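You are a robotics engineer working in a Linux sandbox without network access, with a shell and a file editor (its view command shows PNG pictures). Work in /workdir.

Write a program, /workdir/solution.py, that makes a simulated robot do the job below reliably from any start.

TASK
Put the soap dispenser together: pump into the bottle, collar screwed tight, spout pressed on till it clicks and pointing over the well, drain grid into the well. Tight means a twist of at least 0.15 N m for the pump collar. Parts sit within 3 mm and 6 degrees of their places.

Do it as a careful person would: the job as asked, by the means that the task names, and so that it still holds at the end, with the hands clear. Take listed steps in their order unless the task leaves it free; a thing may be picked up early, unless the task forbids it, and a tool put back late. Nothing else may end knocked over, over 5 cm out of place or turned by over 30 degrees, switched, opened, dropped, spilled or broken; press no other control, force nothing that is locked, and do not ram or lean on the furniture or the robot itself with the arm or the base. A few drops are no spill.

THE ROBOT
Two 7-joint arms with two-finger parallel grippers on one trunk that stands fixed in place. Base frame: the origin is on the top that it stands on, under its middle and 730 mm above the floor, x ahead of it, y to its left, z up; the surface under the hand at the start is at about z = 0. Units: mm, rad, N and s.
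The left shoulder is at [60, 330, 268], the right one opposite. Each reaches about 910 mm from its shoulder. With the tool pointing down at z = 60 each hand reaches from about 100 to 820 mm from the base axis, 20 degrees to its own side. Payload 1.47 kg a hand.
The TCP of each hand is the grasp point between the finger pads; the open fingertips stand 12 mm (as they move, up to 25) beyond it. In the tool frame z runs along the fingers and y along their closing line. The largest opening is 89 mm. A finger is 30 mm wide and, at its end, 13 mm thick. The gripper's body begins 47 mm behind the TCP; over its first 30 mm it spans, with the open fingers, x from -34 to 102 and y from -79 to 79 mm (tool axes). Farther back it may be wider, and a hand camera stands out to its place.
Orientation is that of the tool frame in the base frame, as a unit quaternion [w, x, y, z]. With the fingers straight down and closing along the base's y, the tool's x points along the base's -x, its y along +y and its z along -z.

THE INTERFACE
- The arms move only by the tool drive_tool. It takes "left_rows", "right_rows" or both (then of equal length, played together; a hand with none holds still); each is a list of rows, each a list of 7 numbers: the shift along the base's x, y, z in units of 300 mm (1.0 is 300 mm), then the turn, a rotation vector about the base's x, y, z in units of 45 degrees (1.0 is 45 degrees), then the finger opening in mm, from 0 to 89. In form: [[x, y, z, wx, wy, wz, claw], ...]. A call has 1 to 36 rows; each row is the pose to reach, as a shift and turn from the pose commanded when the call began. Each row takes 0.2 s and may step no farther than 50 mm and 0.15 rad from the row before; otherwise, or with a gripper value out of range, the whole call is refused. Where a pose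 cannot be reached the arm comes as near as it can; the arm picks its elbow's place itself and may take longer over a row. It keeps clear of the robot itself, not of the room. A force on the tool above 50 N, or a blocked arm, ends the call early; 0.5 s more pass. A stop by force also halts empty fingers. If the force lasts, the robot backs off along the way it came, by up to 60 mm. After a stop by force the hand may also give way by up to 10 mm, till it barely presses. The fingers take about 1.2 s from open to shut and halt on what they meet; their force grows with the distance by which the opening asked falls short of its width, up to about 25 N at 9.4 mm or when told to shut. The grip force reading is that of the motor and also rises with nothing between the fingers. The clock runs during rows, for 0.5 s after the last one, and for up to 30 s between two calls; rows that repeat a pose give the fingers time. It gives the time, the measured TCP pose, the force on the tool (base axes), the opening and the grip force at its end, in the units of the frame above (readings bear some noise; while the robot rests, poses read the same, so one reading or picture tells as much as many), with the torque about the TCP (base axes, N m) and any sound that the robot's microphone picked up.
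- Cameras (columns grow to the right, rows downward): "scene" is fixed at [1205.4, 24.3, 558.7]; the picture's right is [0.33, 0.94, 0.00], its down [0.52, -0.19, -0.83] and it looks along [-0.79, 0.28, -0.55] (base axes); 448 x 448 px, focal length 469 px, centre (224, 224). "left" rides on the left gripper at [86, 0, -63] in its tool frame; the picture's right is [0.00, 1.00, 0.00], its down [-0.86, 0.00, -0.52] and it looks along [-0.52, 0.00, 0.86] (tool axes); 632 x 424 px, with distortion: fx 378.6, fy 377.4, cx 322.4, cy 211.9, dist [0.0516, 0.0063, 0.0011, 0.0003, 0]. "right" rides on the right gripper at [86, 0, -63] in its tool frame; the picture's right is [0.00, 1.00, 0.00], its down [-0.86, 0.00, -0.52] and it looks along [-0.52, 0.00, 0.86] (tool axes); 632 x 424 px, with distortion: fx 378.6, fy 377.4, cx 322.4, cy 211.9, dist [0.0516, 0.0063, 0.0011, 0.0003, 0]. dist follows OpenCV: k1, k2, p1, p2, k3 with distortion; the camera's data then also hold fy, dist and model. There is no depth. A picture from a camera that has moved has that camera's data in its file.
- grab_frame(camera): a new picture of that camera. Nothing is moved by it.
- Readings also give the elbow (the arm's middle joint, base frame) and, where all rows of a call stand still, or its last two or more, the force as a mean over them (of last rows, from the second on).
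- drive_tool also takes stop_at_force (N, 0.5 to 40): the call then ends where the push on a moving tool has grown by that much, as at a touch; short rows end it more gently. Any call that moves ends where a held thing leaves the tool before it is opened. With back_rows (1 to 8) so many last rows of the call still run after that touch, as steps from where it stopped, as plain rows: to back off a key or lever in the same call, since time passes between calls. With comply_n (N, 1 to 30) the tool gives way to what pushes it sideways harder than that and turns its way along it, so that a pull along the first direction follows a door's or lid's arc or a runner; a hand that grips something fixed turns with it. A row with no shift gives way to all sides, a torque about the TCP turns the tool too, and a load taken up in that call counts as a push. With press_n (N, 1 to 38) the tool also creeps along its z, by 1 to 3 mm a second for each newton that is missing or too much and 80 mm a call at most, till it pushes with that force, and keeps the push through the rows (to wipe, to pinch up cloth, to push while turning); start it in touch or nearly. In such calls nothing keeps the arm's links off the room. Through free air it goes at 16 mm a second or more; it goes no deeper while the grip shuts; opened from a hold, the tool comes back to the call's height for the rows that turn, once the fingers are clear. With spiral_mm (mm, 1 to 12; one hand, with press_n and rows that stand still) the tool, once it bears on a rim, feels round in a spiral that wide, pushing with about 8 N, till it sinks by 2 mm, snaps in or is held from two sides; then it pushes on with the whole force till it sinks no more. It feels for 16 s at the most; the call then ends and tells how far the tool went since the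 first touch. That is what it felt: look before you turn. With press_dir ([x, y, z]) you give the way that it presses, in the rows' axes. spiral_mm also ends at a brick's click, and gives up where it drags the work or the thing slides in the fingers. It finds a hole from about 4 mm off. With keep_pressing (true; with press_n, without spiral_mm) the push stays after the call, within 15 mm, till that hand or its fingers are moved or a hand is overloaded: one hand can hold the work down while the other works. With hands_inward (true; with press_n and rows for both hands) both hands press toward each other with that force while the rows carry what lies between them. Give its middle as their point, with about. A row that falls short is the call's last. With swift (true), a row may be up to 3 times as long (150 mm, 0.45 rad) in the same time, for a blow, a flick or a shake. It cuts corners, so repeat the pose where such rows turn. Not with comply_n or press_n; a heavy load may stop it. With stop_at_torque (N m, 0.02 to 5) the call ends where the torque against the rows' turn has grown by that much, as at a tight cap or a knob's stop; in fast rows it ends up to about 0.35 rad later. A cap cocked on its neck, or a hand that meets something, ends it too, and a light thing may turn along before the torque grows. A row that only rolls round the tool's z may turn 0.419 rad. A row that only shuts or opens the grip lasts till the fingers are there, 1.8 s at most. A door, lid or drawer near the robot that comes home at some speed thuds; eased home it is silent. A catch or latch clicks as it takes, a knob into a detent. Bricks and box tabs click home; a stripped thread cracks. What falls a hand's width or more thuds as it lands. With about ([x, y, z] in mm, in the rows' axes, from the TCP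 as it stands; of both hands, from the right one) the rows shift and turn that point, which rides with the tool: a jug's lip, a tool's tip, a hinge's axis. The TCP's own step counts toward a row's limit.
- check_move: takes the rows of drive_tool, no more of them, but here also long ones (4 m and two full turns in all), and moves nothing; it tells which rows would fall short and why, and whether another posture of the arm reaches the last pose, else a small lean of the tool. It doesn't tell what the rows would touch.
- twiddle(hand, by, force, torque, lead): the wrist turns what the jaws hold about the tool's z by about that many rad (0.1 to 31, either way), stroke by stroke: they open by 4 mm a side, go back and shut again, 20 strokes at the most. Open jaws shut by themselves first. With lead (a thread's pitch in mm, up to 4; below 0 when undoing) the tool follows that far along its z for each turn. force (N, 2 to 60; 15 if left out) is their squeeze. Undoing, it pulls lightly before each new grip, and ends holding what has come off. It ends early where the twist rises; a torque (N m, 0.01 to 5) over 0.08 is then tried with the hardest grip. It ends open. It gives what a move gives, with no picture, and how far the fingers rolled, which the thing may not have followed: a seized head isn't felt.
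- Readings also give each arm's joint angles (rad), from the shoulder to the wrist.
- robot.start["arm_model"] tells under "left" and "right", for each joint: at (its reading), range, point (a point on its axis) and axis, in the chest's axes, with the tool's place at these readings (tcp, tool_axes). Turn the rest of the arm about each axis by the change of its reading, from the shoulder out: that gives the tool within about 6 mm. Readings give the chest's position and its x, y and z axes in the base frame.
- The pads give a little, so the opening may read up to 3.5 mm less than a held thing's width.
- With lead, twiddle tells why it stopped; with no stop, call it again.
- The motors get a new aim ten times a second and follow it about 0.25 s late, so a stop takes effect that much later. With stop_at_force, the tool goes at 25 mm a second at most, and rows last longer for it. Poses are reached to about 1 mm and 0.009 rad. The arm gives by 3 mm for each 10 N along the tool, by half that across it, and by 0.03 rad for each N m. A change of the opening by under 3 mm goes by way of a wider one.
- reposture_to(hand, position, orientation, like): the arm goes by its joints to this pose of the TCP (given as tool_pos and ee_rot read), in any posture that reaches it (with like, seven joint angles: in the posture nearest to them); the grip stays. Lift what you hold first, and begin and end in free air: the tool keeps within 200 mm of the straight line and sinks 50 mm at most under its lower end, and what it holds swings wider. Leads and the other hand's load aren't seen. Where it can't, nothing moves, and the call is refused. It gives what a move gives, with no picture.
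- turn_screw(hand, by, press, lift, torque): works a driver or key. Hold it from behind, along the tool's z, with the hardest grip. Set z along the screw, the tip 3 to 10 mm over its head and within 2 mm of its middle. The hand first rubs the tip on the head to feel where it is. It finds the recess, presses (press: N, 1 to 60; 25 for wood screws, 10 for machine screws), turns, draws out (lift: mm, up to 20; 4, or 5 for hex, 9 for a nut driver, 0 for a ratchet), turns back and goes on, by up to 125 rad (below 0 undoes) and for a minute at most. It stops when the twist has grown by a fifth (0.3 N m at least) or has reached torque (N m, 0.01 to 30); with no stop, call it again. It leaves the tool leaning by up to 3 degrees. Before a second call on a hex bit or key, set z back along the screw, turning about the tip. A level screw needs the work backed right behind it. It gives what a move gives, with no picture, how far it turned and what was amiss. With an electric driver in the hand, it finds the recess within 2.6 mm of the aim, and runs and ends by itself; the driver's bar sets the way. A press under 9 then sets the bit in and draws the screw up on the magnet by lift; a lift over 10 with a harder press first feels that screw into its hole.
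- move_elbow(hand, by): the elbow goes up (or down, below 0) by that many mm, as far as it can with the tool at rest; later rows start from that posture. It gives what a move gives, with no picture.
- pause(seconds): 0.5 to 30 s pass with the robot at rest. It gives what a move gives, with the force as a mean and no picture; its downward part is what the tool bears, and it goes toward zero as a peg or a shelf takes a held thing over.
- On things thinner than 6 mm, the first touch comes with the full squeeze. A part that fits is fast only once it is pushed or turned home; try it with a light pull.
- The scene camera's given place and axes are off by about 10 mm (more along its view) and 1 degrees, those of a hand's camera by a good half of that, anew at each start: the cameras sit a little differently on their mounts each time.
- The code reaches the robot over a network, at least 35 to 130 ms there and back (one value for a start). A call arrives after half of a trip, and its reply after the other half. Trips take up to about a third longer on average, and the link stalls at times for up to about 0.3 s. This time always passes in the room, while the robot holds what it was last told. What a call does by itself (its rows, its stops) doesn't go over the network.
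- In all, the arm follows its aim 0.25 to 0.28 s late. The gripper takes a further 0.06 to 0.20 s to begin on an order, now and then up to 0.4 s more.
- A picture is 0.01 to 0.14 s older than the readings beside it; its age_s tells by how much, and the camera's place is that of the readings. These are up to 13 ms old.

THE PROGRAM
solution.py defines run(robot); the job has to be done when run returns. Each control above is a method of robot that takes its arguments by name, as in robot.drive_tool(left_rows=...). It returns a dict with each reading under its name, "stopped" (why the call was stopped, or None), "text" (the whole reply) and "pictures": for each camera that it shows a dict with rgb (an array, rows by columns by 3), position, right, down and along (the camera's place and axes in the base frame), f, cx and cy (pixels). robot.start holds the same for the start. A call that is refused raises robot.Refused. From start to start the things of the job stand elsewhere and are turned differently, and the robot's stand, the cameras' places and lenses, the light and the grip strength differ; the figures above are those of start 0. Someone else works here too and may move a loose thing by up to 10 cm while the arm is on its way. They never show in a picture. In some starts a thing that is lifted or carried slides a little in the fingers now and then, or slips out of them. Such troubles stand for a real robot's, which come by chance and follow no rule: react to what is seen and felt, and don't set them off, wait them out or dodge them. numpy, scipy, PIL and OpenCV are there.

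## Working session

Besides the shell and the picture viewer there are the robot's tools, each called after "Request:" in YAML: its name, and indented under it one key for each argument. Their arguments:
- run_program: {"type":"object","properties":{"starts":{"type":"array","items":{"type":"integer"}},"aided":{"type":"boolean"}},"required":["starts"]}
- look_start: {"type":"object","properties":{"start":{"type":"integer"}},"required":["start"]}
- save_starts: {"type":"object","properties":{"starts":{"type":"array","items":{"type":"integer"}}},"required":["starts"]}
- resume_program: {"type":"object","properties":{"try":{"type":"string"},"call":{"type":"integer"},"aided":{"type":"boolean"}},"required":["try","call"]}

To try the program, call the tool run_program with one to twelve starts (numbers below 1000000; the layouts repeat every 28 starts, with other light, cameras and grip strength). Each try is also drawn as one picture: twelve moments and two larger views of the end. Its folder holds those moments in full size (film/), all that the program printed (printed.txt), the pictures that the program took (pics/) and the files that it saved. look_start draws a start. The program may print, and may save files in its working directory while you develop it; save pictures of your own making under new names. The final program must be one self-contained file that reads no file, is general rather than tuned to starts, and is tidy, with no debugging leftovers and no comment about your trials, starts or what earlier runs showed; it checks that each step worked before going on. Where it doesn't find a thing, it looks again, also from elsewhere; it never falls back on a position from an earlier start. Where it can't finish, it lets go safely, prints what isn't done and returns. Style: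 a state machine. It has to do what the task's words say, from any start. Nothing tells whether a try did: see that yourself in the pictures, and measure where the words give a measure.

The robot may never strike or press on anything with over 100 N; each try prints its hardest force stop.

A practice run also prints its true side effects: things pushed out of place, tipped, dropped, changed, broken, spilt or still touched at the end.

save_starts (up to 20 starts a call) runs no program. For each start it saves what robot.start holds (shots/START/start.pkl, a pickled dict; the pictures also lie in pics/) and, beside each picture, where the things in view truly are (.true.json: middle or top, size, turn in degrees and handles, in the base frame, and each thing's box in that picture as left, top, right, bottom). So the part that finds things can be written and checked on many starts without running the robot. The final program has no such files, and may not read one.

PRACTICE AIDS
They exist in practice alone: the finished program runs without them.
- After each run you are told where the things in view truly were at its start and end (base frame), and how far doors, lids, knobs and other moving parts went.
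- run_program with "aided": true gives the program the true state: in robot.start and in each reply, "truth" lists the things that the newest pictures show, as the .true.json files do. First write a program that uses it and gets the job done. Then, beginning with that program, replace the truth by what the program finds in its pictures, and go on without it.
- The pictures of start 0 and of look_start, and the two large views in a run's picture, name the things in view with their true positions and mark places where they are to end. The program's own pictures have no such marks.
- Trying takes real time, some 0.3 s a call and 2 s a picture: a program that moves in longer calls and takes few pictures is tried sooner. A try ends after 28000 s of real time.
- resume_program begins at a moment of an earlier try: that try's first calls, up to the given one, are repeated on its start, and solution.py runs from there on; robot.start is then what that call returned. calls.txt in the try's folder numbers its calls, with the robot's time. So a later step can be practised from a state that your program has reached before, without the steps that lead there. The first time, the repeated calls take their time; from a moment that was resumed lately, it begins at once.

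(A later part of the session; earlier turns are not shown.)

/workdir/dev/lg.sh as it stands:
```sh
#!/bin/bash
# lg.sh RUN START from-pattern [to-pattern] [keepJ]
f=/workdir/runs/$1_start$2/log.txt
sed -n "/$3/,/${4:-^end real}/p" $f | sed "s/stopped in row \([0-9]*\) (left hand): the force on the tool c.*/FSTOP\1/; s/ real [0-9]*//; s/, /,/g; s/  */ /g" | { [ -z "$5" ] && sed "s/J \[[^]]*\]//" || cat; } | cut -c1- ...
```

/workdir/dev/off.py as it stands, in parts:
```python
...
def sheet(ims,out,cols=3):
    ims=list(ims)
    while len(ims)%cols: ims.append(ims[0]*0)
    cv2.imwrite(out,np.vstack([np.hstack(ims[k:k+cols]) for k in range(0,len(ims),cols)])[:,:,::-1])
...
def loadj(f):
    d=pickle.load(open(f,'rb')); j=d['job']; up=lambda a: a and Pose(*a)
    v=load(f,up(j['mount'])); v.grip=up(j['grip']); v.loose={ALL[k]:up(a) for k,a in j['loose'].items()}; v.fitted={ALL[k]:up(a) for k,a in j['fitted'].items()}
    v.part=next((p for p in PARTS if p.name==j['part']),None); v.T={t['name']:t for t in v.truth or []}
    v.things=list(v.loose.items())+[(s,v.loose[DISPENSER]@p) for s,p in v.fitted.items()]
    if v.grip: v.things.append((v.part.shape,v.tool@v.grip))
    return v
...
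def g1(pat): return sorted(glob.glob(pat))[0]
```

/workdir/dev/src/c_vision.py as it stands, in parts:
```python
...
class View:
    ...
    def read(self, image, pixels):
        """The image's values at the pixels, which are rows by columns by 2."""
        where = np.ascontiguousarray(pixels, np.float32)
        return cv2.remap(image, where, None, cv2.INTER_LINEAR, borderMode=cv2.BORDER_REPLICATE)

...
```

```bash
cd /workdir; cat > dev/st.sh <<'E'
#!/bin/bash
# state sequence of a run
grep -E "^(==|!!|end)" /workdir/runs/$1_start$2/log.txt | sed 's/ real [0-9]*//; s/^== //; s/!! SETBACK \(.*\)/[\1]/' | awk '{ if ($0 ~ /^\[/) printf "%s ", $0; else { if ($2!=p) printf "\n %s: ", $2; p=$2; printf "%s ", $1 } }'; echo
E
chmod +x dev/st.sh; dev/st.sh 021 6; W=170 dev/lg.sh 021 6 "== carry spout" "== recover" | head -40; echo; W=170 dev/lg.sh 021 9 "== carry spout" "== pick" | head -40
```

```text
 pump: prepare calibrate survey pick carry align insert release inspect 
 collar: survey pick carry align insert release inspect screw inspect 
 spout: survey pick carry align insert press release inspect [the spout is not seen on the dispenser] recover survey search [the spout was not found] recover survey search [the spout was not found] recover survey search [the spout was not found] 
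 : end 
== carry spout
 #97 drive10 t328 [745.8 167.3 89.4] h96.7 l-8.0 F [-0.2,-0.24,-0.13] Tz 0.01 gap 26.3 28.2  
 #98 drive11 t331 [621.6 228.8 212.4] h88.4 l-7.9 F [-0.4,0.37,-0.12] Tz 0.01 gap 26.3 27.8  
 #99 drive4 t332 [623.1 228.9 206.3] h88.5 l-7.9 F [0.15,0.15,-0.64] Tz -0.01 gap 26.3 27.9  
== align spout
 #100 look v30_spout_align
 fit spout credit 0.73 [622.33 216.37 157.48] yaw 86.6 tilt 9.0 TRUE [624. 249.] z[135.0,194.0] yaw 86.0 tilt 33
 grip [-5.75 -0.45 50.08] axis [ 1.11 0.29 -57.29]
 fit dispenser credit 0.98 [626.18 283.49 0. ] yaw 88.6 tilt 0.0 TRUE [626. 284.] z[0.0,105.0] yaw 89.0 tilt 0
 #101 drive8 t337 [624.9 231.2 226.8] h90.3 l1.4 F [-0.1,-0.21,-0.43] Tz -0.02 gap 26.3 27.5  
 #102 look v31_spout_align
 fit spout credit 0.80 [624.94 226.58 176.72] yaw 88.5 tilt 0.6 TRUE [625. 257.] z[163.0,214.0] yaw 88.0 tilt 24
 grip [-5.82 -0.21 49.95] axis [ 2.02 0.31 -57.26]
 fit dispenser credit 0.91 [626.15 283.54 0. ] yaw 88.8 tilt 0.0 TRUE [626. 284.] z[0.0,105.0] yaw 89.0 tilt 0
 #103 drive7 t340 [624.3 230.9 209.3] h90.5 l2.2 F [0.04,0.3,-0.46] Tz 0.01 gap 26.3 27.9  
 #104 look v32_spout_align
 fit spout credit 0.78 [624.41 227.24 159.37] yaw 88.7 tilt 0.1 TRUE [625. 258.] z[147.0,197.0] yaw 88.0 tilt 23
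 grip [-5.56 -0.14 49.75] axis [ 2.28 0.37 -57.25]
 fit dispenser credit 0.96 [626.03 283.53 0. ] yaw 88.8 tilt 0.0 TRUE [626. 284.] z[0.0,105.0] yaw 89.0 tilt 0
== insert spout
 #105 drive5 t344 [625.1 229.7 202.3] h90.5 l2.2 F [-0.06,0.33,-0.12] Tz 0.0 gap 26.3 27.1  
 approach miss [-0.54 -0.57 -0.37 0.09 -0.11 0.04]
 #106 drive19 t348 [625.2 229.1 185.9] h90.5 l2.2 F [-0.7,1.9,0.9] Tz 0.0 gap 26.3 27.8  FSTOP17
== press spout
 #107 drive2 t349 [625.3 229.1 185.8] h90.5 l2.2 F [0.0,1.1,1.9] Tz -0.01 gap 26.3 27.5  
 #108 drive2 t350 [625.4 229.1 185.7] h90.5 l2.2 F [-1.0,0.0,3.6] Tz 0.02 gap 26.3 27.7  
 #109 drive2 t351 [625.6 229.1 185.6] h90.5 l2.2 F [-1.9,0.2,5.2] Tz -0.04 gap 26.3 27.5  
 #110 drive2 t352 [626.2 230.7 183.9] h90.5 l2.2 F [-2.3,1.7,6.0] Tz 0.0 gap 26.3 27.9  
 #111 drive2 t353 [625.7 230.4 183.6] h90.5 l2.2 F [-1.1,0.8,5.2] Tz 0.01 gap 26.3 27.2  
 #112 drive2 t354 [625.3 230.2 183. ] h90.6 l2.2 F [-1.7,2.3,5.9] Tz -0.01 gap 26.3 27.7  
 #113 drive2 t355 [625.3 230.5 181.9] h90.6 l2.2 F [-1.2,1.7,5.7] Tz -0.01 gap 26.3 27.8  
 #114 drive2 t356 [625.3 230.4 181.5] h90.6 l2.2 F [-1.4,1.0,6.1] Tz 0.01 gap 26.3 28.6  
 #115 drive2 t357 [625.3 230.6 180.2] h90.6 l2.2 F [-1.1,1.6,6.8] Tz -0.01 gap 26.3 28.5  
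 #116 drive2 t358 [625.2 230.6 178.9] h90.6 l2.2 F [-2.6,2.2,7.4] Tz 0.0 gap 26.3 27.2  
 #117 drive2 t360 [625.3 230.9 178.5] h90.6 l2.3 F [-1.8,2.0,8.7] Tz -0.01 gap 26.3 28.3  
 #118 drive2 t360 [625.5 231.5 177.9] h90.6 l2.3 F [-2.9,2.6,9.4] Tz -0.02 gap 26.3 27.9  
== release spout
 #119 drive3 t363 [625.4 231.7 178.1] h90.6 l2.3 F [-0.06,0.08,0.31] Tz -0.03 gap 37.8 0.0  
== inspect spout
 #120 drive6 t364 [623.5 229. 208. ] h90.6 l2.3 F [0.05,-0.45,0.26] Tz 0.0 gap 37.8 0.1  

== carry spout
 #97 drive10 t332 [734.9 285. 90.5] h-68.0 l-4.2 F [-0.19,-0.26,-0.25] Tz 0.0 gap 26.1 27.1  
 #98 drive11 t336 [605.9 255.8 205.9] h-93.9 l-4.2 F [-0.19,-0.48,-0.22] Tz 0.01 gap 26.1 26.7  
== align spout
 #99 look v32_spout_align
 fit spout credit 0.98 [606.56 258.44 177.67] yaw 82.7 tilt 2.2 TRUE [605.82 257.53] z[178.0,202.0] yaw 87.0 tilt 0
 grip [-0.59 -0.47 28.35] axis [ -6.38 0.04 -56.94]
 fit dispenser credit 0.90 [608.77 315.56 0. ] yaw 85.9 tilt 0.0 TRUE [609. 315.] z[0.0,105.0] yaw 86.0 tilt 0
 #100 drive7 t339 [604.5 253.6 187. ] h-91.0 l-6.2 F [0.11,-0.29,-0.25] Tz -0.01 gap 26.1 27.1  
 #101 look v33_spout_align
 fit spout credit 0.99 [604.97 256.96 159.25] yaw 85.8 tilt 0.2 TRUE [605. 255.5] z[159.0,185.0] yaw 90.0 tilt 2
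 grip [-0.33 -0.4 27.95] axis [ -6.41 0.01 -56.94]
 fit dispenser credit 0.86 [608.85 315.61 0. ] yaw 85.8 tilt 0.0 TRUE [609. 315.] z[0.0,105.0] yaw 86.0 tilt 0
== insert spout
 #102 drive5 t343 [604.5 253.9 180.2] h-91.0 l-6.2 F [-0.25,0.01,-0.43] Tz 0.02 gap 26.1 26.8  
 approach miss [-0.31 0.41 -0.46 0.18 0.03 0.01]
 #103 drive19 t345 [603.8 254.5 173.7] h-91.0 l-6.2 F [-0.3,0.8,2.2] Tz 0.01 gap 25.6 27.0  FSTOP9
 #104 drive2 t346 [604.1 254.2 173.8] h-91.0 l-6.3 F [-0.6,1.9,0.7] Tz -0.01 gap 25.6 26.8  
 #105 drive14 t347 [604.2 254. 174.1] h-91.0 l-6.2 F [-0.2,0.8,-0.3] Tz 0.02 gap 25.6 27.5  FSTOP3
 #106 drive2 t348 [604.3 254.1 174.1] h-91.0 l-6.2 F [-0.2,0.1,1.6] Tz 0.02 gap 25.6 26.8  
 #107 drive14 t350 [604.2 254.4 173.8] h-91.0 l-6.2 F [-0.5,-0.2,0.6] Tz 0.01 gap 25.6 27.0  FSTOP4
 #108 drive2 t351 [604.3 254.4 173.9] h-91.0 l-6.2 F [-0.7,0.2,0.2] Tz 0.01 gap 25.6 26.9  
 #109 drive14 t352 [603.8 254.5 173.7] h-91.0 l-6.2 F [-0.2,1.1,0.8] Tz -0.01 gap 25.6 26.7  FSTOP3
 #110 drive2 t353 [603.8 254.4 173.7] h-91.0 l-6.2 F [0.3,1.4,-0.3] Tz -0.02 gap 25.6 26.9  
 #111 drive14 t355 [603.8 254.6 173.3] h-91.0 l-6.2 F [-0.5,0.1,-1.1] Tz 0.01 gap 25.6 26.6  FSTOP4
 #112 drive2 t356 [603.8 254.6 173.4] h-91.0 l-6.2 F [-0.8,0.8,-0.6] Tz -0.01 gap 25.6 26.5  
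 #113 drive14 t358 [604. 255.5 165.9] h-91.1 l-6.0 F [1.3,1.6,-1.4] Tz -0.04 gap 25.6 26.5  FSTOP9
== press spout
== release spout
 #114 drive3 t360 [603.4 253.9 166.8] h-91.1 l-6.5 F [0.06,0.26,-0.27] Tz -0.02 gap 38.0 0.2  
== inspect spout
 #115 drive6 t362 [602.8 254.5 205.2] h-91.1 l-6.5 F [0.08,0.04,0.03] Tz -0.01 gap 38.0 0.0  
 #116 drive20 t368 [621.8 303.9 221.6] h-3.9 l7.8 F [0.13,-0.25,-0.14] Tz -0.01 gap 88.4 0.2  
 #117 look v34_spout_inspect
 #118 drive20 t372 [609.2 318.6 221.6] h85.9 l7.4 F [-0.26,0.02,0.53] Tz -0.03 gap 88.4 0.0  
 #119 look v35_spout_inspect
 fit dispenser credit 0.87 [608.65 315.16 0. ] yaw 86.0 tilt 0.0 TRUE [609. 315.] z[0.0,105.0] yaw 86.0 tilt 0
 fit spout credit 0.84 [604.16 257.84 138.7 ] yaw 96.2 tilt 2.2 TRUE [603.35 256.62] z[138.0,162.0] yaw 96.0 tilt 0
 fitted spout False [0.5 0.48 0.7 ] [-57.5 0.48 138.7 ] yaw 10.2 tilt 2.2
!! SETBACK the spout does not sit right
```

```bash
cd /workdir; cat > dev/v1.py <<'E'
exec(open('dev/off.py').read())
ims=[]
for f in ('021_start6/v30','021_start6/v32','021_start9/v32','021_start9/v33','021_start1/v*spout_align','021_start6/v33'):
    v=loadj(g1('runs/%s*'%f)); print(f,v.T.get('pump spout'))
    ims.append(cv2.resize(v.raw[60:424,130:530],(500,455),interpolation=cv2.INTER_CUBIC))
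sheet(ims,'/tmp/a.png',3)
E
python dev/v1.py | cut -c1-250
```

```text
021_start6/v30 {'name': 'pump spout', 'centre': [624.0, 249.0, 165.0], 'size': [71.0, 26.0, 24.0], 'yaw': 86.0, 'tilt': 33, 'foot_top_z': [135.0, 194.0]}
021_start6/v32 {'name': 'pump spout', 'centre': [625.0, 258.0, 172.0], 'size': [71.0, 26.0, 24.0], 'yaw': 88.0, 'tilt': 23, 'foot_top_z': [147.0, 197.0]}
021_start9/v32 {'name': 'pump spout', 'centre': [607.0, 280.0, 190.0], 'size': [71.0, 26.0, 24.0], 'yaw': 87.0, 'tilt': 0, 'foot_top_z': [178.0, 202.0]}
021_start9/v33 {'name': 'pump spout', 'centre': [605.0, 278.0, 172.0], 'size': [71.0, 26.0, 24.0], 'yaw': 90.0, 'tilt': 2, 'foot_top_z': [159.0, 185.0]}
021_start1/v*spout_align {'name': 'pump spout', 'centre': [616.0, 303.0, 190.0], 'size': [71.0, 26.0, 24.0], 'yaw': 97.0, 'tilt': 0, 'foot_top_z': [178.0, 202.0]}
021_start6/v33 {'name': 'pump spout', 'centre': [597.0, 361.0, 39.0], 'size': [71.0, 26.0, 24.0], 'yaw': 168.0, 'tilt': 90, 'foot_top_z': [3.0, 76.0]}
```

View /tmp/a.png

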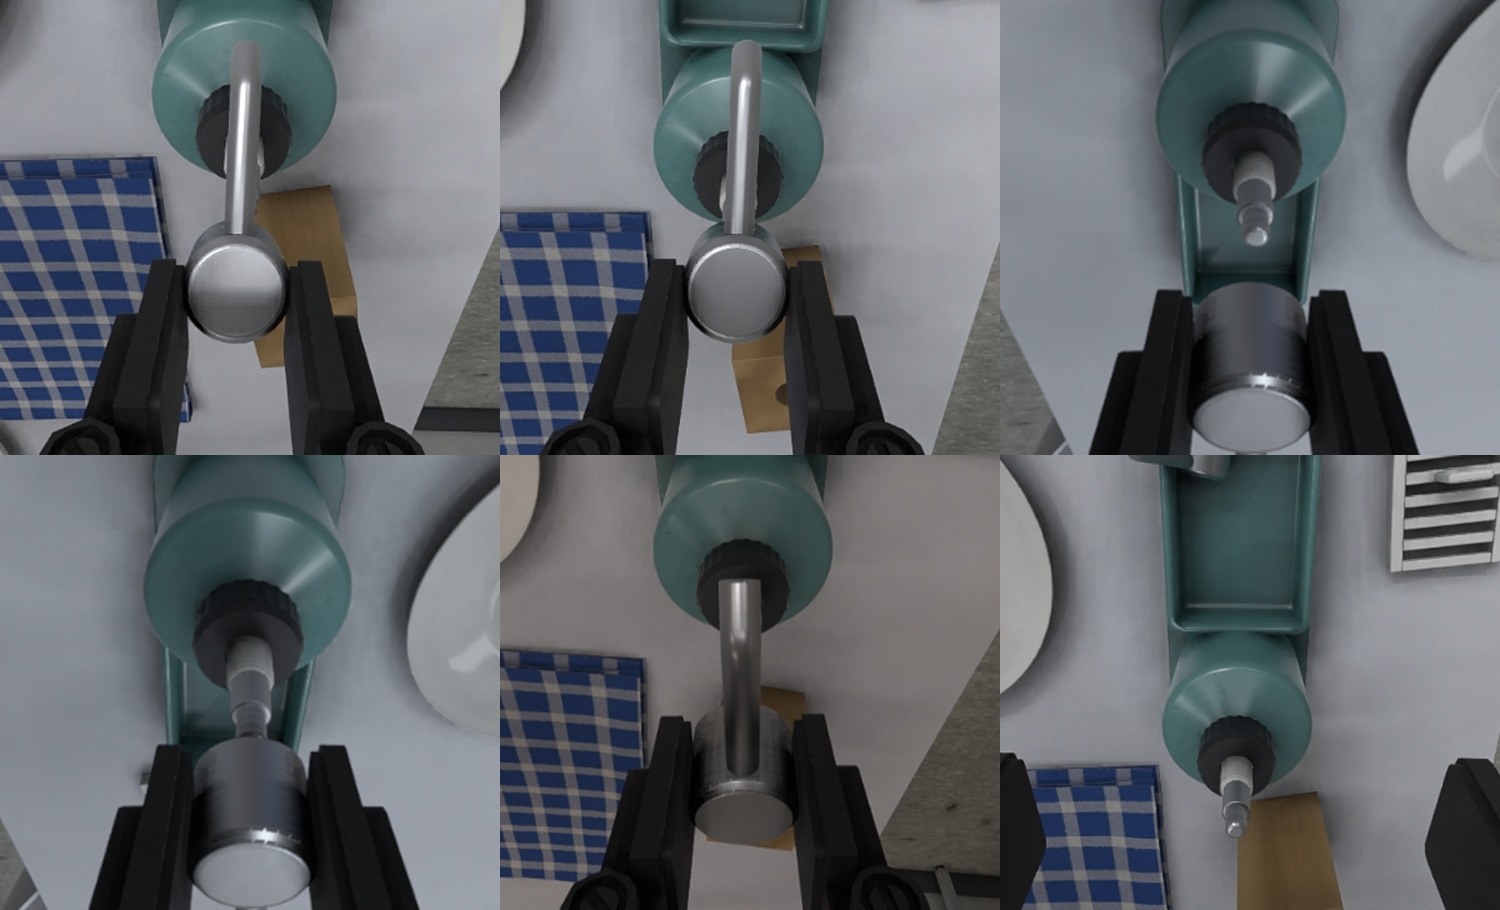

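```bash
cd /workdir; dev/st.sh 021 3; W=150 dev/lg.sh 021 3 "== carry grid" "== recover" | grep -v "^ #.*look" | head -60
```

```text
 pump: prepare calibrate survey pick carry align insert release inspect 
 collar: survey pick [the collar is not where it was] recover survey pick carry align insert release inspect screw inspect 
 spout: survey pick carry align insert press release inspect 
 grid: survey pick carry align insert release inspect [the grid does not sit right] pick carry align insert release inspect [the spout is not seen on the dispenser] 
 spout: recover survey search pick [there is no room to take the spout] recover survey search pick carry align insert press release inspect 
 grid: survey inspect 
 : finish end 
== carry grid
 #132 drive10 t411 [735.3 337.1 104.9] h81.8 l-20.4 F [-0.11,0.15,-0.13] Tz 0.01 gap 21.8 27.9  
 #133 drive12 t414 [634.6 427.2 232.2] h82.8 l-20.6 F [-0.35,0.24,-0.7] Tz 0.05 gap 21.8 28.1  
 #134 drive27 t420 [634.3 427.6 109.3] h82.8 l-20.2 F [-0.07,-0.35,-0.09] Tz 0.0 gap 21.8 28.0  
== align grid
 fit grid credit 0.82 [633.39 422.01 67.31] yaw 83.4 tilt 0.6 TRUE [634. 422.] z[66.0,101.0] yaw 83.0 tilt 0
 grip [ 9.15 -0.11 41.37] axis [-19.48 -0.63 -53.88]
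 fit dispenser credit 0.91 [625.31 347.48 0. ] yaw 83.0 tilt 0.0 TRUE [626. 349.] z[0.0,105.0] yaw 83.0 tilt 0
 #136 drive13 t428 [630.7 391.5 89.7] h82.3 l-19.9 F [-0.2,-0.02,-0.53] Tz -0.02 gap 21.8 28.3  
 fit grid credit 0.85 [629.6 386.72 48.03] yaw 82.8 tilt 0.1 TRUE [630. 386.] z[47.0,82.0] yaw 83.0 tilt 1
 grip [ 9.62 -0.12 40.84] axis [-19.62 -0.52 -53.83]
 fit dispenser credit 0.70 [626.57 348.09 0. ] yaw 83.9 tilt 0.0 TRUE [626. 349.] z[0.0,105.0] yaw 83.0 tilt 0
== insert grid
 #138 drive5 t434 [631.5 392.4 85.2] h83.2 l-19.9 F [0.0,-0.09,-0.52] Tz 0.02 gap 21.8 27.3  
 #139 drive3 t436 [631.2 390.6 82.8] h83.2 l-19.9 F [0.1,-0.07,-0.44] Tz 0.02 gap 21.8 28.1  
 #140 drive3 t437 [632.4 390.5 83.8] h83.4 l-20.3 F [-0.12,0.18,-0.16] Tz -0.04 gap 21.8 27.8  
 approach miss [-0.71 0.43 -0.14 0.22 -0.28 0.02]
 #141 drive36 t444 [632.8 390.1 51.1] h83.3 l-20.2 F [-0.7,0.6,0.2] Tz 0.0 gap 21.8 28.5  FSTOP31
== release grid
 #142 drive3 t445 [632.8 390.1 51.1] h83.3 l-20.2 F [0.26,-0.14,0.25] Tz 0.0 gap 34.0 0.1  
== inspect grid
 #143 drive10 t448 [635.3 425.2 108. ] h83.3 l-20.2 F [0.1,0.47,0.07] Tz 0.01 gap 34.0 0.1  
 #144 drive11 t450 [624.3 352.5 221.7] h84.2 l7.9 F [-0.4,-0.01,-0.19] Tz 0.01 gap 88.8 0.0  
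 #146 drive20 t455 [638.4 337.7 220.3] h-5.9 l7.8 F [0.18,-0.13,-0.25] Tz -0.02 gap 88.8 0.1  
 fit dispenser credit 0.83 [625.78 348.52 0. ] yaw 83.2 tilt 0.0 TRUE [626. 349.] z[0.0,105.0] yaw 83.0 tilt 0
 fit spout credit 0.89 [618.94 290.94 139.04] yaw 83.8 tilt 0.5 TRUE [619.65 291.62] z[138.0,162.0] yaw 84.0 tilt 0
 fitted spout True [0.02 0.01 1.04] [-57.98 0.01 139.04] yaw 0.5 tilt 0.5
 fit grid credit 0.98 [632.17 384.64 7.51] yaw 83.5 tilt 0.5 TRUE [632. 385.] z[8.0,42.0] yaw 84.0 tilt 0
 fitted grid False [-1.58 -2.09 -0.49] [36.62 -2.09 7.51] yaw 0.2 tilt 0.5
!! SETBACK the grid does not sit right
== pick grid
 #148 drive22 t466 [632. 401. 200.2] h83.8 l-20.0 F [-0.08,0.0,0.03] Tz 0.05 gap 33.6 0.0  
 #149 drive18 t470 [631.6 399.2 121.1] h83.8 l-20.0 F [0.03,-0.15,0.3] Tz 0.0 gap 33.6 0.1  
 fit grid credit 0.84 [631.86 384.09 7.51] yaw 83.8 tilt 0.5 TRUE [632. 385.] z[8.0,42.0] yaw 84.0 tilt 0
 #151 drive12 t474 [630.8 399.8 76.8] h83.8 l-20.0 F [0.11,0.09,0.19] Tz 0.03 gap 33.6 0.1  
 fit grid credit 0.88 [631.98 383.74 7.51] yaw 83.9 tilt 0.5 TRUE [632. 385.] z[8.0,42.0] yaw 84.0 tilt 0
 #153 drive8 t477 [631. 390.5 50.2] h84.2 l-20.0 F [-0.22,0.3,-0.08] Tz -0.01 gap 33.6 0.0  
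 #154 drive3 t478 [631.9 389.6 49.3] h83.8 l-20.0 F [0.0,0.13,-0.17] Tz 0.03 gap 33.6 0.0  
 approach miss [ 0.36 -0.17 0.66 0.2 0.13 -0. ]
 #155 drive3 t480 [631.9 389.6 49.4] h83.8 l-20.0 F [-0.19,-0.18,0.23] Tz -0.01 gap 21.9 28.2  
== carry grid
 #156 drive10 t482 [632. 390.1 113.1] h83.8 l-20.0 F [-0.09,-0.12,-0.02] Tz -0.03 gap 21.9 28.3  
 #157 drive8 t484 [635.2 428.5 230.8] h83.4 l-20.2 F [-0.16,0.35,-0.26] Tz 0.02 gap 21.9 27.5  ['heard: pop']
 #158 drive27 t490 [634.3 426.3 107.7] h83.4 l-20.2 F [0.0,0.16,-0.23] Tz -0.04 gap 21.9 28.0  
== align grid
 fit grid credit 0.79 [633.69 421.76 66.9 ] yaw 83.1 tilt 1.4 TRUE [634. 422.] z[64.0,102.0] yaw 83.0 tilt 2
 grip [ 9.8 -0.34 39.87] axis [-21.07 0.29 -53.29]
 fit dispenser credit 0.68 [623.46 348.56 0. ] yaw 81.3 tilt 0.0 TRUE [626. 349.] z[0.0,105.0] yaw 83.0 tilt 0
 #160 drive13 t499 [628.8 391.4 88.9] h81.9 l-21.3 F [0.02,0.03,-0.45] Tz 0.0 gap 21.9 28.1  
 fit grid credit 0.82 [628.15 386.7 48.49] yaw 81.9 tilt 0.9 TRUE [628. 387.] z[46.0,83.0] yaw 82.0 tilt 1
 grip [10.26 -0.29 39.37] axis [-21.49 -0.12 -53.12]
 fit dispenser credit 0.75 [625.07 348.68 0. ] yaw 82.9 tilt 0.0 TRUE [626. 349.] z[0.0,105.0] yaw 83.0 tilt 0
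== insert grid
 #162 drive5 t504 [630.8 390.9 82.8] h82.8 l-21.7 F [0.11,0.22,-0.45] Tz 0.0 gap 21.9 27.2  
 #163 drive3 t505 [630.7 392.5 82.6] h83.4 l-22.1 F [-0.13,0.12,-0.12] Tz -0.01 gap 21.9 27.5  
 approach miss [ 0.12 -0.74 -0.26 0.09 -0.16 -0.38]
 #164 drive36 t512 [631.4 392.8 49.3] h83.3 l-22.5 F [-0.2,-0.6,-0.2] Tz -0.01 gap 21.9 28.2  FSTOP32
== release grid
 #165 drive3 t513 [630.3 393. 49.2] h83.3 l-22.2 F [0.13,-0.03,-0.02] Tz 0.02 gap 34.1 0.0  
== inspect grid
```

```bash
cd /workdir; dev/st.sh 021 11; W=150 dev/lg.sh 021 11 "== carry spout" "== carry grid" | grep -E "^==|!!|fit spout|heard|FSTOP" | awk '!/fit spout/ || c++<400' | cut -c1-135 | head -90
```

```text
 pump: prepare calibrate survey pick carry align insert release inspect 
 collar: survey pick carry align insert release inspect screw inspect 
 spout: survey pick [the spout is not where it was] recover survey pick carry [the arm was stopped: the held thing left the tool] recover survey search pick [there is no room to take the spout] recover survey search pick [there is no room to take the spout] recover survey search pick lay_down [the spout was laid down to be taken anew] recover survey search pick lay_down [the spout was laid down to be taken anew] recover survey search pick [the arm was stopped: the force on the tool changed by as much as was asked] recover survey search pick lay_down [the spout was laid down to be taken anew] recover survey search pick lay_down [the spout was laid down to be taken anew] recover survey search pick carry align insert press release inspect 
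 grid: survey pick carry align insert [the grid stopped 7 mm short] recover carry align insert release inspect 
 : finish end 
== carry spout
!! SETBACK the arm was stopped: the held thing left the tool
== recover spout
== survey spout
== search spout
 fit spout credit 0.69 [564.81 141.52 0. ] yaw -82.9 tilt 0.0 TRUE [692. 147.] z[0.0,24.0] yaw 142.0 tilt 180
 fit spout credit 0.73 [565. 144.92 0. ] yaw -83.2 tilt 0.0 TRUE [692. 147.] z[0.0,24.0] yaw 142.0 tilt 180
 fit spout credit 0.75 [709.09 435.38 12.99] yaw 66.6 tilt 90.0 TRUE [692. 147.] z[0.0,24.0] yaw 142.0 tilt 180
 fit spout credit 0.70 [562.46 142.64 24. ] yaw -85.4 tilt 180.0 TRUE [692. 147.] z[0.0,24.0] yaw 142.0 tilt 180
 fit spout credit 0.63 [613.2 314.87 20.99] yaw 80.8 tilt 90.0 TRUE [692. 147.] z[0.0,24.0] yaw 142.0 tilt 180
 fit spout credit 0.65 [618.64 321.33 20.99] yaw 87.6 tilt 90.0 TRUE [692. 147.] z[0.0,24.0] yaw 142.0 tilt 180
 fit spout credit 0.62 [617.2 417.5 20.99] yaw -86.1 tilt 90.0 TRUE [692. 147.] z[0.0,24.0] yaw 142.0 tilt 180
 fit spout credit 0.67 [637.7 423.5 32. ] yaw -88.8 tilt 180.0 TRUE [692. 147.] z[0.0,24.0] yaw 142.0 tilt 180
 fit spout credit 0.68 [637.31 353.84 32. ] yaw 88.1 tilt 180.0 TRUE [692. 147.] z[0.0,24.0] yaw 142.0 tilt 180
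 fit spout credit 0.71 [638.03 330.36 32. ] yaw 89.9 tilt 180.0 TRUE [692. 147.] z[0.0,24.0] yaw 142.0 tilt 180
 fit spout credit 0.52 [729.09 483.54 12.99] yaw -105.1 tilt 90.0 TRUE [692. 147.] z[0.0,24.0] yaw 142.0 tilt 180
 fit spout credit 0.53 [733.07 496.08 10.1 ] yaw -104.3 tilt 92.1 TRUE [692. 147.] z[0.0,24.0] yaw 142.0 tilt 180
 fit spout credit 0.49 [547.28 93.39 12.99] yaw 89.0 tilt 90.0 TRUE [692. 147.] z[0.0,24.0] yaw 142.0 tilt 180
 fit spout credit 0.54 [588.02 71.85 6.99] yaw 94.3 tilt 90.2 TRUE [692. 147.] z[0.0,24.0] yaw 142.0 tilt 180
 fit spout credit 0.61 [636.23 321.8 32. ] yaw 87.1 tilt 180.0 TRUE [692. 147.] z[0.0,24.0] yaw 142.0 tilt 180
 fit spout credit 0.59 [636.29 322.46 32.29] yaw 88.8 tilt 175.0 TRUE [692. 147.] z[0.0,24.0] yaw 142.0 tilt 180
 fit spout credit 0.73 [710.02 134.72 0. ] yaw 143.3 tilt 0.0 TRUE [692. 147.] z[0.0,24.0] yaw 142.0 tilt 180
 fit spout credit 0.90 [710.15 134.38 24. ] yaw 141.8 tilt 180.0 TRUE [692. 147.] z[0.0,24.0] yaw 142.0 tilt 180
 fit spout credit 0.62 [562.81 24.21 24. ] yaw 89.1 tilt 180.0 TRUE [692. 147.] z[0.0,24.0] yaw 142.0 tilt 180
 fit spout credit 0.62 [620.52 347.92 20.99] yaw 91.1 tilt 90.0 TRUE [692. 147.] z[0.0,24.0] yaw 142.0 tilt 180
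 fit spout credit 0.76 [612.72 312.64 20.99] yaw 81.1 tilt 90.0 TRUE [692. 147.] z[0.0,24.0] yaw 142.0 tilt 180
 fit spout credit 0.78 [621.06 365.54 20.99] yaw -98.0 tilt 90.0 TRUE [692. 147.] z[0.0,24.0] yaw 142.0 tilt 180
 fit spout credit 0.64 [615.37 375.73 20.99] yaw -78.9 tilt 90.0 TRUE [692. 147.] z[0.0,24.0] yaw 142.0 tilt 180
 fit spout credit 0.69 [644.5 352.77 20.99] yaw 81.4 tilt 90.0 TRUE [692. 147.] z[0.0,24.0] yaw 142.0 tilt 180
 fit spout credit 0.66 [633.3 365.23 32. ] yaw -79.3 tilt 180.0 TRUE [692. 147.] z[0.0,24.0] yaw 142.0 tilt 180
 fit spout credit 0.75 [633.08 346.03 32. ] yaw 84.3 tilt 180.0 TRUE [692. 147.] z[0.0,24.0] yaw 142.0 tilt 180
 fit spout credit 0.75 [611.14 348.46 32. ] yaw 65.3 tilt 180.0 TRUE [692. 147.] z[0.0,24.0] yaw 142.0 tilt 180
 fit spout credit 0.79 [710.05 133.75 24. ] yaw 141.8 tilt 180.0 TRUE [692. 147.] z[0.0,24.0] yaw 142.0 tilt 180
 fit spout credit 0.84 [710.06 133.56 24.94] yaw 142.5 tilt 179.3 TRUE [692. 147.] z[0.0,24.0] yaw 142.0 tilt 180
== pick spout
!! SETBACK there is no room to take the spout
== recover spout
== survey spout
== search spout
 fit spout credit 0.61 [714.96 141.08 0. ] yaw 148.9 tilt 0.0 TRUE [692. 147.] z[0.0,24.0] yaw 142.0 tilt 180
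 fit spout credit 0.79 [709.12 434.88 12.99] yaw 66.4 tilt 90.0 TRUE [692. 147.] z[0.0,24.0] yaw 142.0 tilt 180
 fit spout credit 0.73 [620.68 374.55 20.99] yaw 88.0 tilt 90.0 TRUE [692. 147.] z[0.0,24.0] yaw 142.0 tilt 180
 fit spout credit 0.68 [612.97 312.37 20.99] yaw 80.2 tilt 90.0 TRUE [692. 147.] z[0.0,24.0] yaw 142.0 tilt 180
 fit spout credit 0.61 [613.16 322.35 20.99] yaw 79.2 tilt 90.0 TRUE [692. 147.] z[0.0,24.0] yaw 142.0 tilt 180
 fit spout credit 0.66 [640.01 424.48 32. ] yaw -91.1 tilt 180.0 TRUE [692. 147.] z[0.0,24.0] yaw 142.0 tilt 180
 fit spout credit 0.73 [638.17 397.52 32. ] yaw -90.0 tilt 180.0 TRUE [692. 147.] z[0.0,24.0] yaw 142.0 tilt 180
 fit spout credit 0.60 [734.44 498.96 12.99] yaw -105.8 tilt 90.0 TRUE [692. 147.] z[0.0,24.0] yaw 142.0 tilt 180
 fit spout credit 0.59 [734.71 499.76 11.7 ] yaw -105.2 tilt 92.2 TRUE [692. 147.] z[0.0,24.0] yaw 142.0 tilt 180
 fit spout credit 0.50 [621.61 383.63 20.99] yaw 86.7 tilt 90.0 TRUE [692. 147.] z[0.0,24.0] yaw 142.0 tilt 180
 fit spout credit 0.56 [623.23 376.19 7.87] yaw 91.0 tilt 83.5 TRUE [692. 147.] z[0.0,24.0] yaw 142.0 tilt 180
 fit spout credit 0.69 [709.98 134.64 0. ] yaw 138.6 tilt 0.0 TRUE [692. 147.] z[0.0,24.0] yaw 142.0 tilt 180
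 fit spout credit 0.62 [565.95 132.29 24. ] yaw -94.2 tilt 180.0 TRUE [692. 147.] z[0.0,24.0] yaw 142.0 tilt 180
 fit spout credit 0.87 [710.29 134.44 24. ] yaw 142.0 tilt 180.0 TRUE [692. 147.] z[0.0,24.0] yaw 142.0 tilt 180
 fit spout credit 0.66 [609.63 347.09 8. ] yaw 52.1 tilt 0.0 TRUE [692. 147.] z[0.0,24.0] yaw 142.0 tilt 180
 fit spout credit 0.64 [621.25 359.15 20.99] yaw 91.8 tilt 90.0 TRUE [692. 147.] z[0.0,24.0] yaw 142.0 tilt 180
 fit spout credit 0.71 [612.99 320.59 20.99] yaw 81.0 tilt 90.0 TRUE [692. 147.] z[0.0,24.0] yaw 142.0 tilt 180
 fit spout credit 0.72 [620.83 365.22 20.99] yaw -98.0 tilt 90.0 TRUE [692. 147.] z[0.0,24.0] yaw 142.0 tilt 180
 fit spout credit 0.67 [615.16 385.15 20.99] yaw -77.6 tilt 90.0 TRUE [692. 147.] z[0.0,24.0] yaw 142.0 tilt 180
 fit spout credit 0.65 [633.02 368.49 32. ] yaw -85.4 tilt 180.0 TRUE [692. 147.] z[0.0,24.0] yaw 142.0 tilt 180
 fit spout credit 0.64 [633.37 358.6 32. ] yaw -86.0 tilt 180.0 TRUE [692. 147.] z[0.0,24.0] yaw 142.0 tilt 180
 fit spout credit 0.72 [633.7 358.25 32. ] yaw 84.2 tilt 180.0 TRUE [692. 147.] z[0.0,24.0] yaw 142.0 tilt 180
 fit spout credit 0.82 [709.93 133.58 24. ] yaw 141.9 tilt 180.0 TRUE [692. 147.] z[0.0,24.0] yaw 142.0 tilt 180
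 fit spout credit 0.80 [709.76 133.42 24.8 ] yaw 142.2 tilt 178.0 TRUE [692. 147.] z[0.0,24.0] yaw 142.0 tilt 180
== pick spout
!! SETBACK there is no room to take the spout
== recover spout
== survey spout
== search spout
 fit spout credit 0.64 [710.74 141.65 0. ] yaw 140.1 tilt 0.0 TRUE [692. 147.] z[0.0,24.0] yaw 142.0 tilt 180
 fit spout credit 0.80 [565.3 141.85 0. ] yaw -86.1 tilt 0.0 TRUE [692. 147.] z[0.0,24.0] yaw 142.0 tilt 180
 fit spout credit 0.78 [709.5 435.83 12.99] yaw 65.8 tilt 90.0 TRUE [692. 147.] z[0.0,24.0] yaw 142.0 tilt 180
 fit spout credit 0.67 [551.59 138.45 12.99] yaw -88.2 tilt 90.0 TRUE [692. 147.] z[0.0,24.0] yaw 142.0 tilt 180
 fit spout credit 0.76 [564.16 143.31 24. ] yaw -87.4 tilt 180.0 TRUE [692. 147.] z[0.0,24.0] yaw 142.0 tilt 180
 fit spout credit 0.62 [620.35 376.13 20.99] yaw 87.4 tilt 90.0 TRUE [692. 147.] z[0.0,24.0] yaw 142.0 tilt 180
 fit spout credit 0.63 [612.81 311.16 20.99] yaw 80.0 tilt 90.0 TRUE [692. 147.] z[0.0,24.0] yaw 142.0 tilt 180
 fit spout credit 0.71 [620.18 362.66 20.99] yaw 86.7 tilt 90.0 TRUE [692. 147.] z[0.0,24.0] yaw 142.0 tilt 180
 fit spout credit 0.68 [639.48 423.41 32. ] yaw -90.2 tilt 180.0 TRUE [692. 147.] z[0.0,24.0] yaw 142.0 tilt 180
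 fit spout credit 0.77 [637.27 361.13 32. ] yaw 86.3 tilt 180.0 TRUE [692. 147.] z[0.0,24.0] yaw 142.0 tilt 180
 fit spout credit 0.42 [542.32 98.13 12.99] yaw 84.9 tilt 90.0 TRUE [692. 147.] z[0.0,24.0] yaw 142.0 tilt 180
 fit spout credit 0.51 [564.29 142.7 21.53] yaw -90.4 tilt 175.8 TRUE [692. 147.] z[0.0,24.0] yaw 142.0 tilt 180
 fit spout credit 0.59 [732.57 493.97 12.99] yaw -105.4 tilt 90.0 TRUE [692. 147.] z[0.0,24.0] yaw 142.0 tilt 180
 fit spout credit 0.63 [718.01 430.11 11.11] yaw 160.1 tilt 94.7 TRUE [692. 147.] z[0.0,24.0] yaw 142.0 tilt 180
 fit spout credit 0.55 [621.46 373.63 20.99] yaw -89.5 tilt 90.0 TRUE [692. 147.] z[0.0,24.0] yaw 142.0 tilt 180
 fit spout credit 0.58 [621.31 394.07 16.92] yaw -88.2 tilt 93.1 TRUE [692. 147.] z[0.0,24.0] yaw 142.0 tilt 180
 fit spout credit 0.71 [710.13 134.87 0. ] yaw 138.8 tilt 0.0 TRUE [692. 147.] z[0.0,24.0] yaw 142.0 tilt 180
 fit spout credit 0.63 [544.3 132.62 12.99] yaw -87.0 tilt 90.0 TRUE [692. 147.] z[0.0,24.0] yaw 142.0 tilt 180
 fit spout credit 0.62 [565.1 132.69 24. ] yaw -92.7 tilt 180.0 TRUE [692. 147.] z[0.0,24.0] yaw 142.0 tilt 180
 fit spout credit 0.87 [710.37 134.23 24. ] yaw 138.3 tilt 180.0 TRUE [692. 147.] z[0.0,24.0] yaw 142.0 tilt 180
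 fit spout credit 0.62 [632. 342.8 8. ] yaw 80.1 tilt 0.0 TRUE [692. 147.] z[0.0,24.0] yaw 142.0 tilt 180
 fit spout credit 0.74 [612.99 312.48 20.99] yaw 81.3 tilt 90.0 TRUE [692. 147.] z[0.0,24.0] yaw 142.0 tilt 180
```

```bash
cd /workdir; wc -l dev/src/*.py dev/debug.py; cat dev/src/a_geometry.py dev/src/b_models.py
```

```text
  136 dev/src/a_geometry.py
   85 dev/src/b_models.py
  309 dev/src/c_vision.py
  155 dev/src/d_arm.py
  277 dev/src/e_plan.py
  450 dev/src/f_job.py
   67 dev/debug.py
 1479 total
"""Assembles the soap dispenser with the left arm: pump, collar, spout, drain grid.

Every part is a small model of convex solids whose edges are fitted to the pictures of the
hand camera. Units are mm, N and degrees unless a name says otherwise.
"""
import dataclasses
import functools
import itertools
import re

import cv2
import numpy as np
from scipy.spatial import ConvexHull, cKDTree
from scipy.spatial.transform import Rotation

UP = np.array([0.0, 0.0, 1.0])


# ---------------------------------------------------------------------------- geometry

def turn(axis, degrees):
    return Rotation.from_euler(axis, degrees, degrees=True).as_matrix()


def spin(vector):
    return cv2.Rodrigues(np.radians(vector))[0]


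def wrap(degrees, period=360.0):
    return (degrees + period / 2) % period - period / 2


class Pose:
    """A rigid placement: origin p and axes R."""

    def __init__(self, p=(0, 0, 0), R=None):
        self.p = np.array(p, float)
        self.R = np.eye(3) if R is None else np.array(R, float)

    def __matmul__(self, other):
        if isinstance(other, Pose):
            return Pose(self.p + self.R @ other.p, self.R @ other.R)
        return np.asarray(other, float) @ self.R.T + self.p

    def inv(self):
        return Pose(-self.R.T @ self.p, self.R.T)

    def shifted(self, by):
        return Pose(self.p + by, self.R)

    def nudged(self, step):
        """Shifted by step[:3] and turned about its origin by the rotation vector step[3:]."""
        return Pose(self.p + step[:3], spin(step[3:]) @ self.R)

    def step_to(self, other):
        swing = Rotation.from_matrix(other.R @ self.R.T).as_rotvec(degrees=True)
        return np.r_[other.p - self.p, swing]

    @property
    def yaw(self):
        return np.degrees(np.arctan2(self.R[1, 0], self.R[0, 0]))

    @property
    def tilt(self):
        return np.degrees(np.arccos(np.clip(self.R[2, 2], -1, 1)))


def ring(radius, z, x=0.0, corners=48):
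    angle = np.arange(corners) * 2 * np.pi / corners
    return np.c_[x + radius * np.cos(angle), radius * np.sin(angle), np.full(corners, z)]


def lathe(*profile, x=0.0):
    return np.vstack([ring(radius, z, x) for radius, z in profile])


def box(xs, ys, zs):
    return np.array(list(itertools.product(xs, ys, zs)), float)


def rod(start, end, radius):
    """A round bar whose axis lies in the xz plane."""
    along = np.subtract(end, start) / np.linalg.norm(np.subtract(end, start))
    rim = ring(radius, 0, corners=16) @ np.array([[0, 1, 0], np.cross(along, [0, 1, 0]), along])
    return np.vstack([rim + start, rim + end])


def rounded(x0, x1, half, radii, z, inset=0.0):
    """A rectangle with rounded corners; radii are those at x0 and at x1."""
    back, front = radii
    centres = [(x1 - front, half - front, front), (x0 + back, half - back, back),
               (x0 + back, back - half, back), (x1 - front, front - half, front)]
    arcs = []
    for quarter, (x, y, radius) in enumerate(centres):
        angle = (quarter + np.linspace(0, 1, 6)) * np.pi / 2
        arcs.append(np.c_[x + (radius - inset) * np.cos(angle),
                          y + (radius - inset) * np.sin(angle), np.full(6, z)])
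    return np.vstack(arcs)


class Shape:
    """Convex solids, closed creases on them, and the colour of the thing."""

    def __init__(self, name, solids, creases=(), colour=None, period=360.0, outlined=None, alikes=()):
        self.name = name
        self.alikes = alikes        # moves after which it looks almost the same
        self.solids = list(solids)
        self.creases = list(creases)
        self.colour = colour
        self.period = period
        self.outlined = self.solids if outlined is None else list(outlined)
        self.planes = [np.unique(ConvexHull(s).equations.round(5), axis=0) for s in self.solids]
        self.corners = np.vstack(self.solids)
        self.middle = (self.corners.min(0) + self.corners.max(0)) / 2

    def hides(self, points, eye, skin=0.4):
        """Which of the points are hidden from the eye, all in the shape's frame."""
        hidden = np.zeros(len(points), bool)
        for planes in self.planes:
            height = planes[:, :3] @ eye + planes[:, 3] + skin
            rate = (points - eye) @ planes[:, :3].T
            crossing = -height / np.where(np.abs(rate) < 1e-9, 1e-9, rate)
            enter = np.where(rate < 0, crossing, 0).max(1)
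            leave = np.where(rate >= 0, crossing, 1).min(1)
            hidden |= enter < np.minimum(leave, 1)
        return hidden

    def cloud(self):
        """Points spread over its surface."""
        spans = [np.linspace(low, high, int((high - low) / 7) + 2)
                 for low, high in zip(self.corners.min(0), self.corners.max(0))]
        points = box(*spans)
        height = np.min([(points @ p[:, :3].T + p[:, 3]).max(1) for p in self.planes], axis=0)
        return np.vstack([points[(height > -6) & (height < 1)], self.corners[::3]])


# ---------------------------------------------------------------------------- the things

NECK_X, NECK_TOP = -58.0, 105.0
WELL_X, WELL_FLOOR, WELL_RIM = 38.2, 8.0, 38.0
FLANGE, PUMP_LENGTH = 90.0, 133.0
HOLDER_TOP = 96.0
DECK = 12.0
PITCH = 3.0
IN_HOLDER = Pose((0, 0, HOLDER_TOP - FLANGE))


def dispenser_shape():
    """Origin under the middle of its plate, x from the bottle to the well."""
    plate = np.vstack([rounded(-103, 103, 45, (22, 11.7), z, inset)
                       for z, inset in ((1.5, 0), (6.5, 0), (8, 1.5))])
    well = np.vstack([rounded(-21, 97.5, 40.2, (8.3, 8.3), z, inset)
                      for z, inset in ((8, 0), (WELL_RIM - 2, 0), (WELL_RIM - 0.6, 0.6), (WELL_RIM, 2))])
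    bottle = lathe((38.6, 8), (38.6, 78), (37.4, 80.5), (13, 92), x=NECK_X)
    neck = lathe((13, 90), (13, NECK_TOP - 0.5), x=NECK_X)
    x, y = (well[:, :2] - (WELL_X, 0)).T
    walls = [np.vstack([well[side], box(np.add(xs, WELL_X), ys, (WELL_FLOOR, WELL_RIM))])
             for side, xs, ys in ((x > 54, (54,), (-35, 35)), (x < -54, (-54,), (-35, 35)),
                                  (y > 35, (-54, 54), (35,)), (y < -35, (-54, 54), (-35,)))]
    return Shape("dispenser", [plate, bottle, neck, *walls], [ring(9.45, NECK_TOP, NECK_X)], "teal",
                 outlined=[plate, well, bottle, neck])


def pump_shape():
    """Origin at the foot of its tube."""
    solids = [lathe((3, 0), (3, 56)), lathe((3, 54), (8, 60), (8, FLANGE)),
              lathe((13, FLANGE), (13, FLANGE + 2)), lathe((7, FLANGE + 2), (7, 110)),
              lathe((5.5, 110), (5.5, 122)), lathe((4, 122), (4, 132), (3, PUMP_LENGTH))]
    return Shape("pump", solids, colour="pale", period=0)


def collar_shape():
    """Origin in the middle of its open side."""
    body = lathe((18, 0.5), (18, 13), (16.5, 17))
    return Shape("collar", [body], [ring(7.45, 17)], "black", period=0)


def spout_shape():
    """Origin under its head, x along the nozzle."""
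    head = lathe((13, 0), (13, 22), (11.5, 24))
    solids = [head, rod((11, 0, 18), (47, 0, 18), 3.5), rod((47, 0, 18), (56.5, 0, 12.5), 3.5)]
    return Shape("spout", solids, [ring(11.3, 24)], "metal",
                 alikes=[Pose(R=turn("z", yaw)) for yaw in (-4, -2, 2, 4)])


def grid_shape():
    """Origin under its middle, x along its length."""
    rails = [box((-50.8, 50.8), (side * 25.8, side * 31.8), (0.2, DECK - 0.2)) for side in (-1, 1)]
    deck = box((-50.7, 50.7), (-28, 28), (8.2, DECK - 0.6))
    tab = box((-2.7, 2.7), (-10.8, 10.8), (DECK, 33.8))
    slots = [rounded(x + 2.8, x + 9.2, 25.6, (0.1, 0.1), DECK) for x in range(-48, 48, 12)]
    return Shape("grid", [*rails, deck, tab], slots, "pale", period=180, alikes=[Pose((x, 0, 0)) for x in (-12, 12)])


DISPENSER = dispenser_shape()
HOLDER = Shape("holder", [box((-30, 30), (-30, 30), (0, HOLDER_TOP))],
               [rounded(-30, 30, 30, (0.1, 0.1), HOLDER_TOP)], "wood", period=90)
PUMP, COLLAR, SPOUT, GRID = pump_shape(), collar_shape(), spout_shape(), grid_shape()


# ---------------------------------------------------------------------------- the hand

def fingertip(gap):
    """How far the fingertips stand beyond the TCP at this opening."""
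    return np.sqrt(55 ** 2 - (gap / 2 - 9) ** 2) - 30


def pad_middle(gap):
    return fingertip(gap) - 8


def finger_boxes(gap):
    tip = fingertip(gap)
    boxes = []
    for side in (-1, 1):
        inner = side * gap / 2
        boxes += [((-15, 15), (inner, inner + side * 6.5), (tip - 45, tip - 0.5)),
                  ((-14, 14), (inner, inner + side * 13), (tip - 60, tip - 16))]
    return boxes
```

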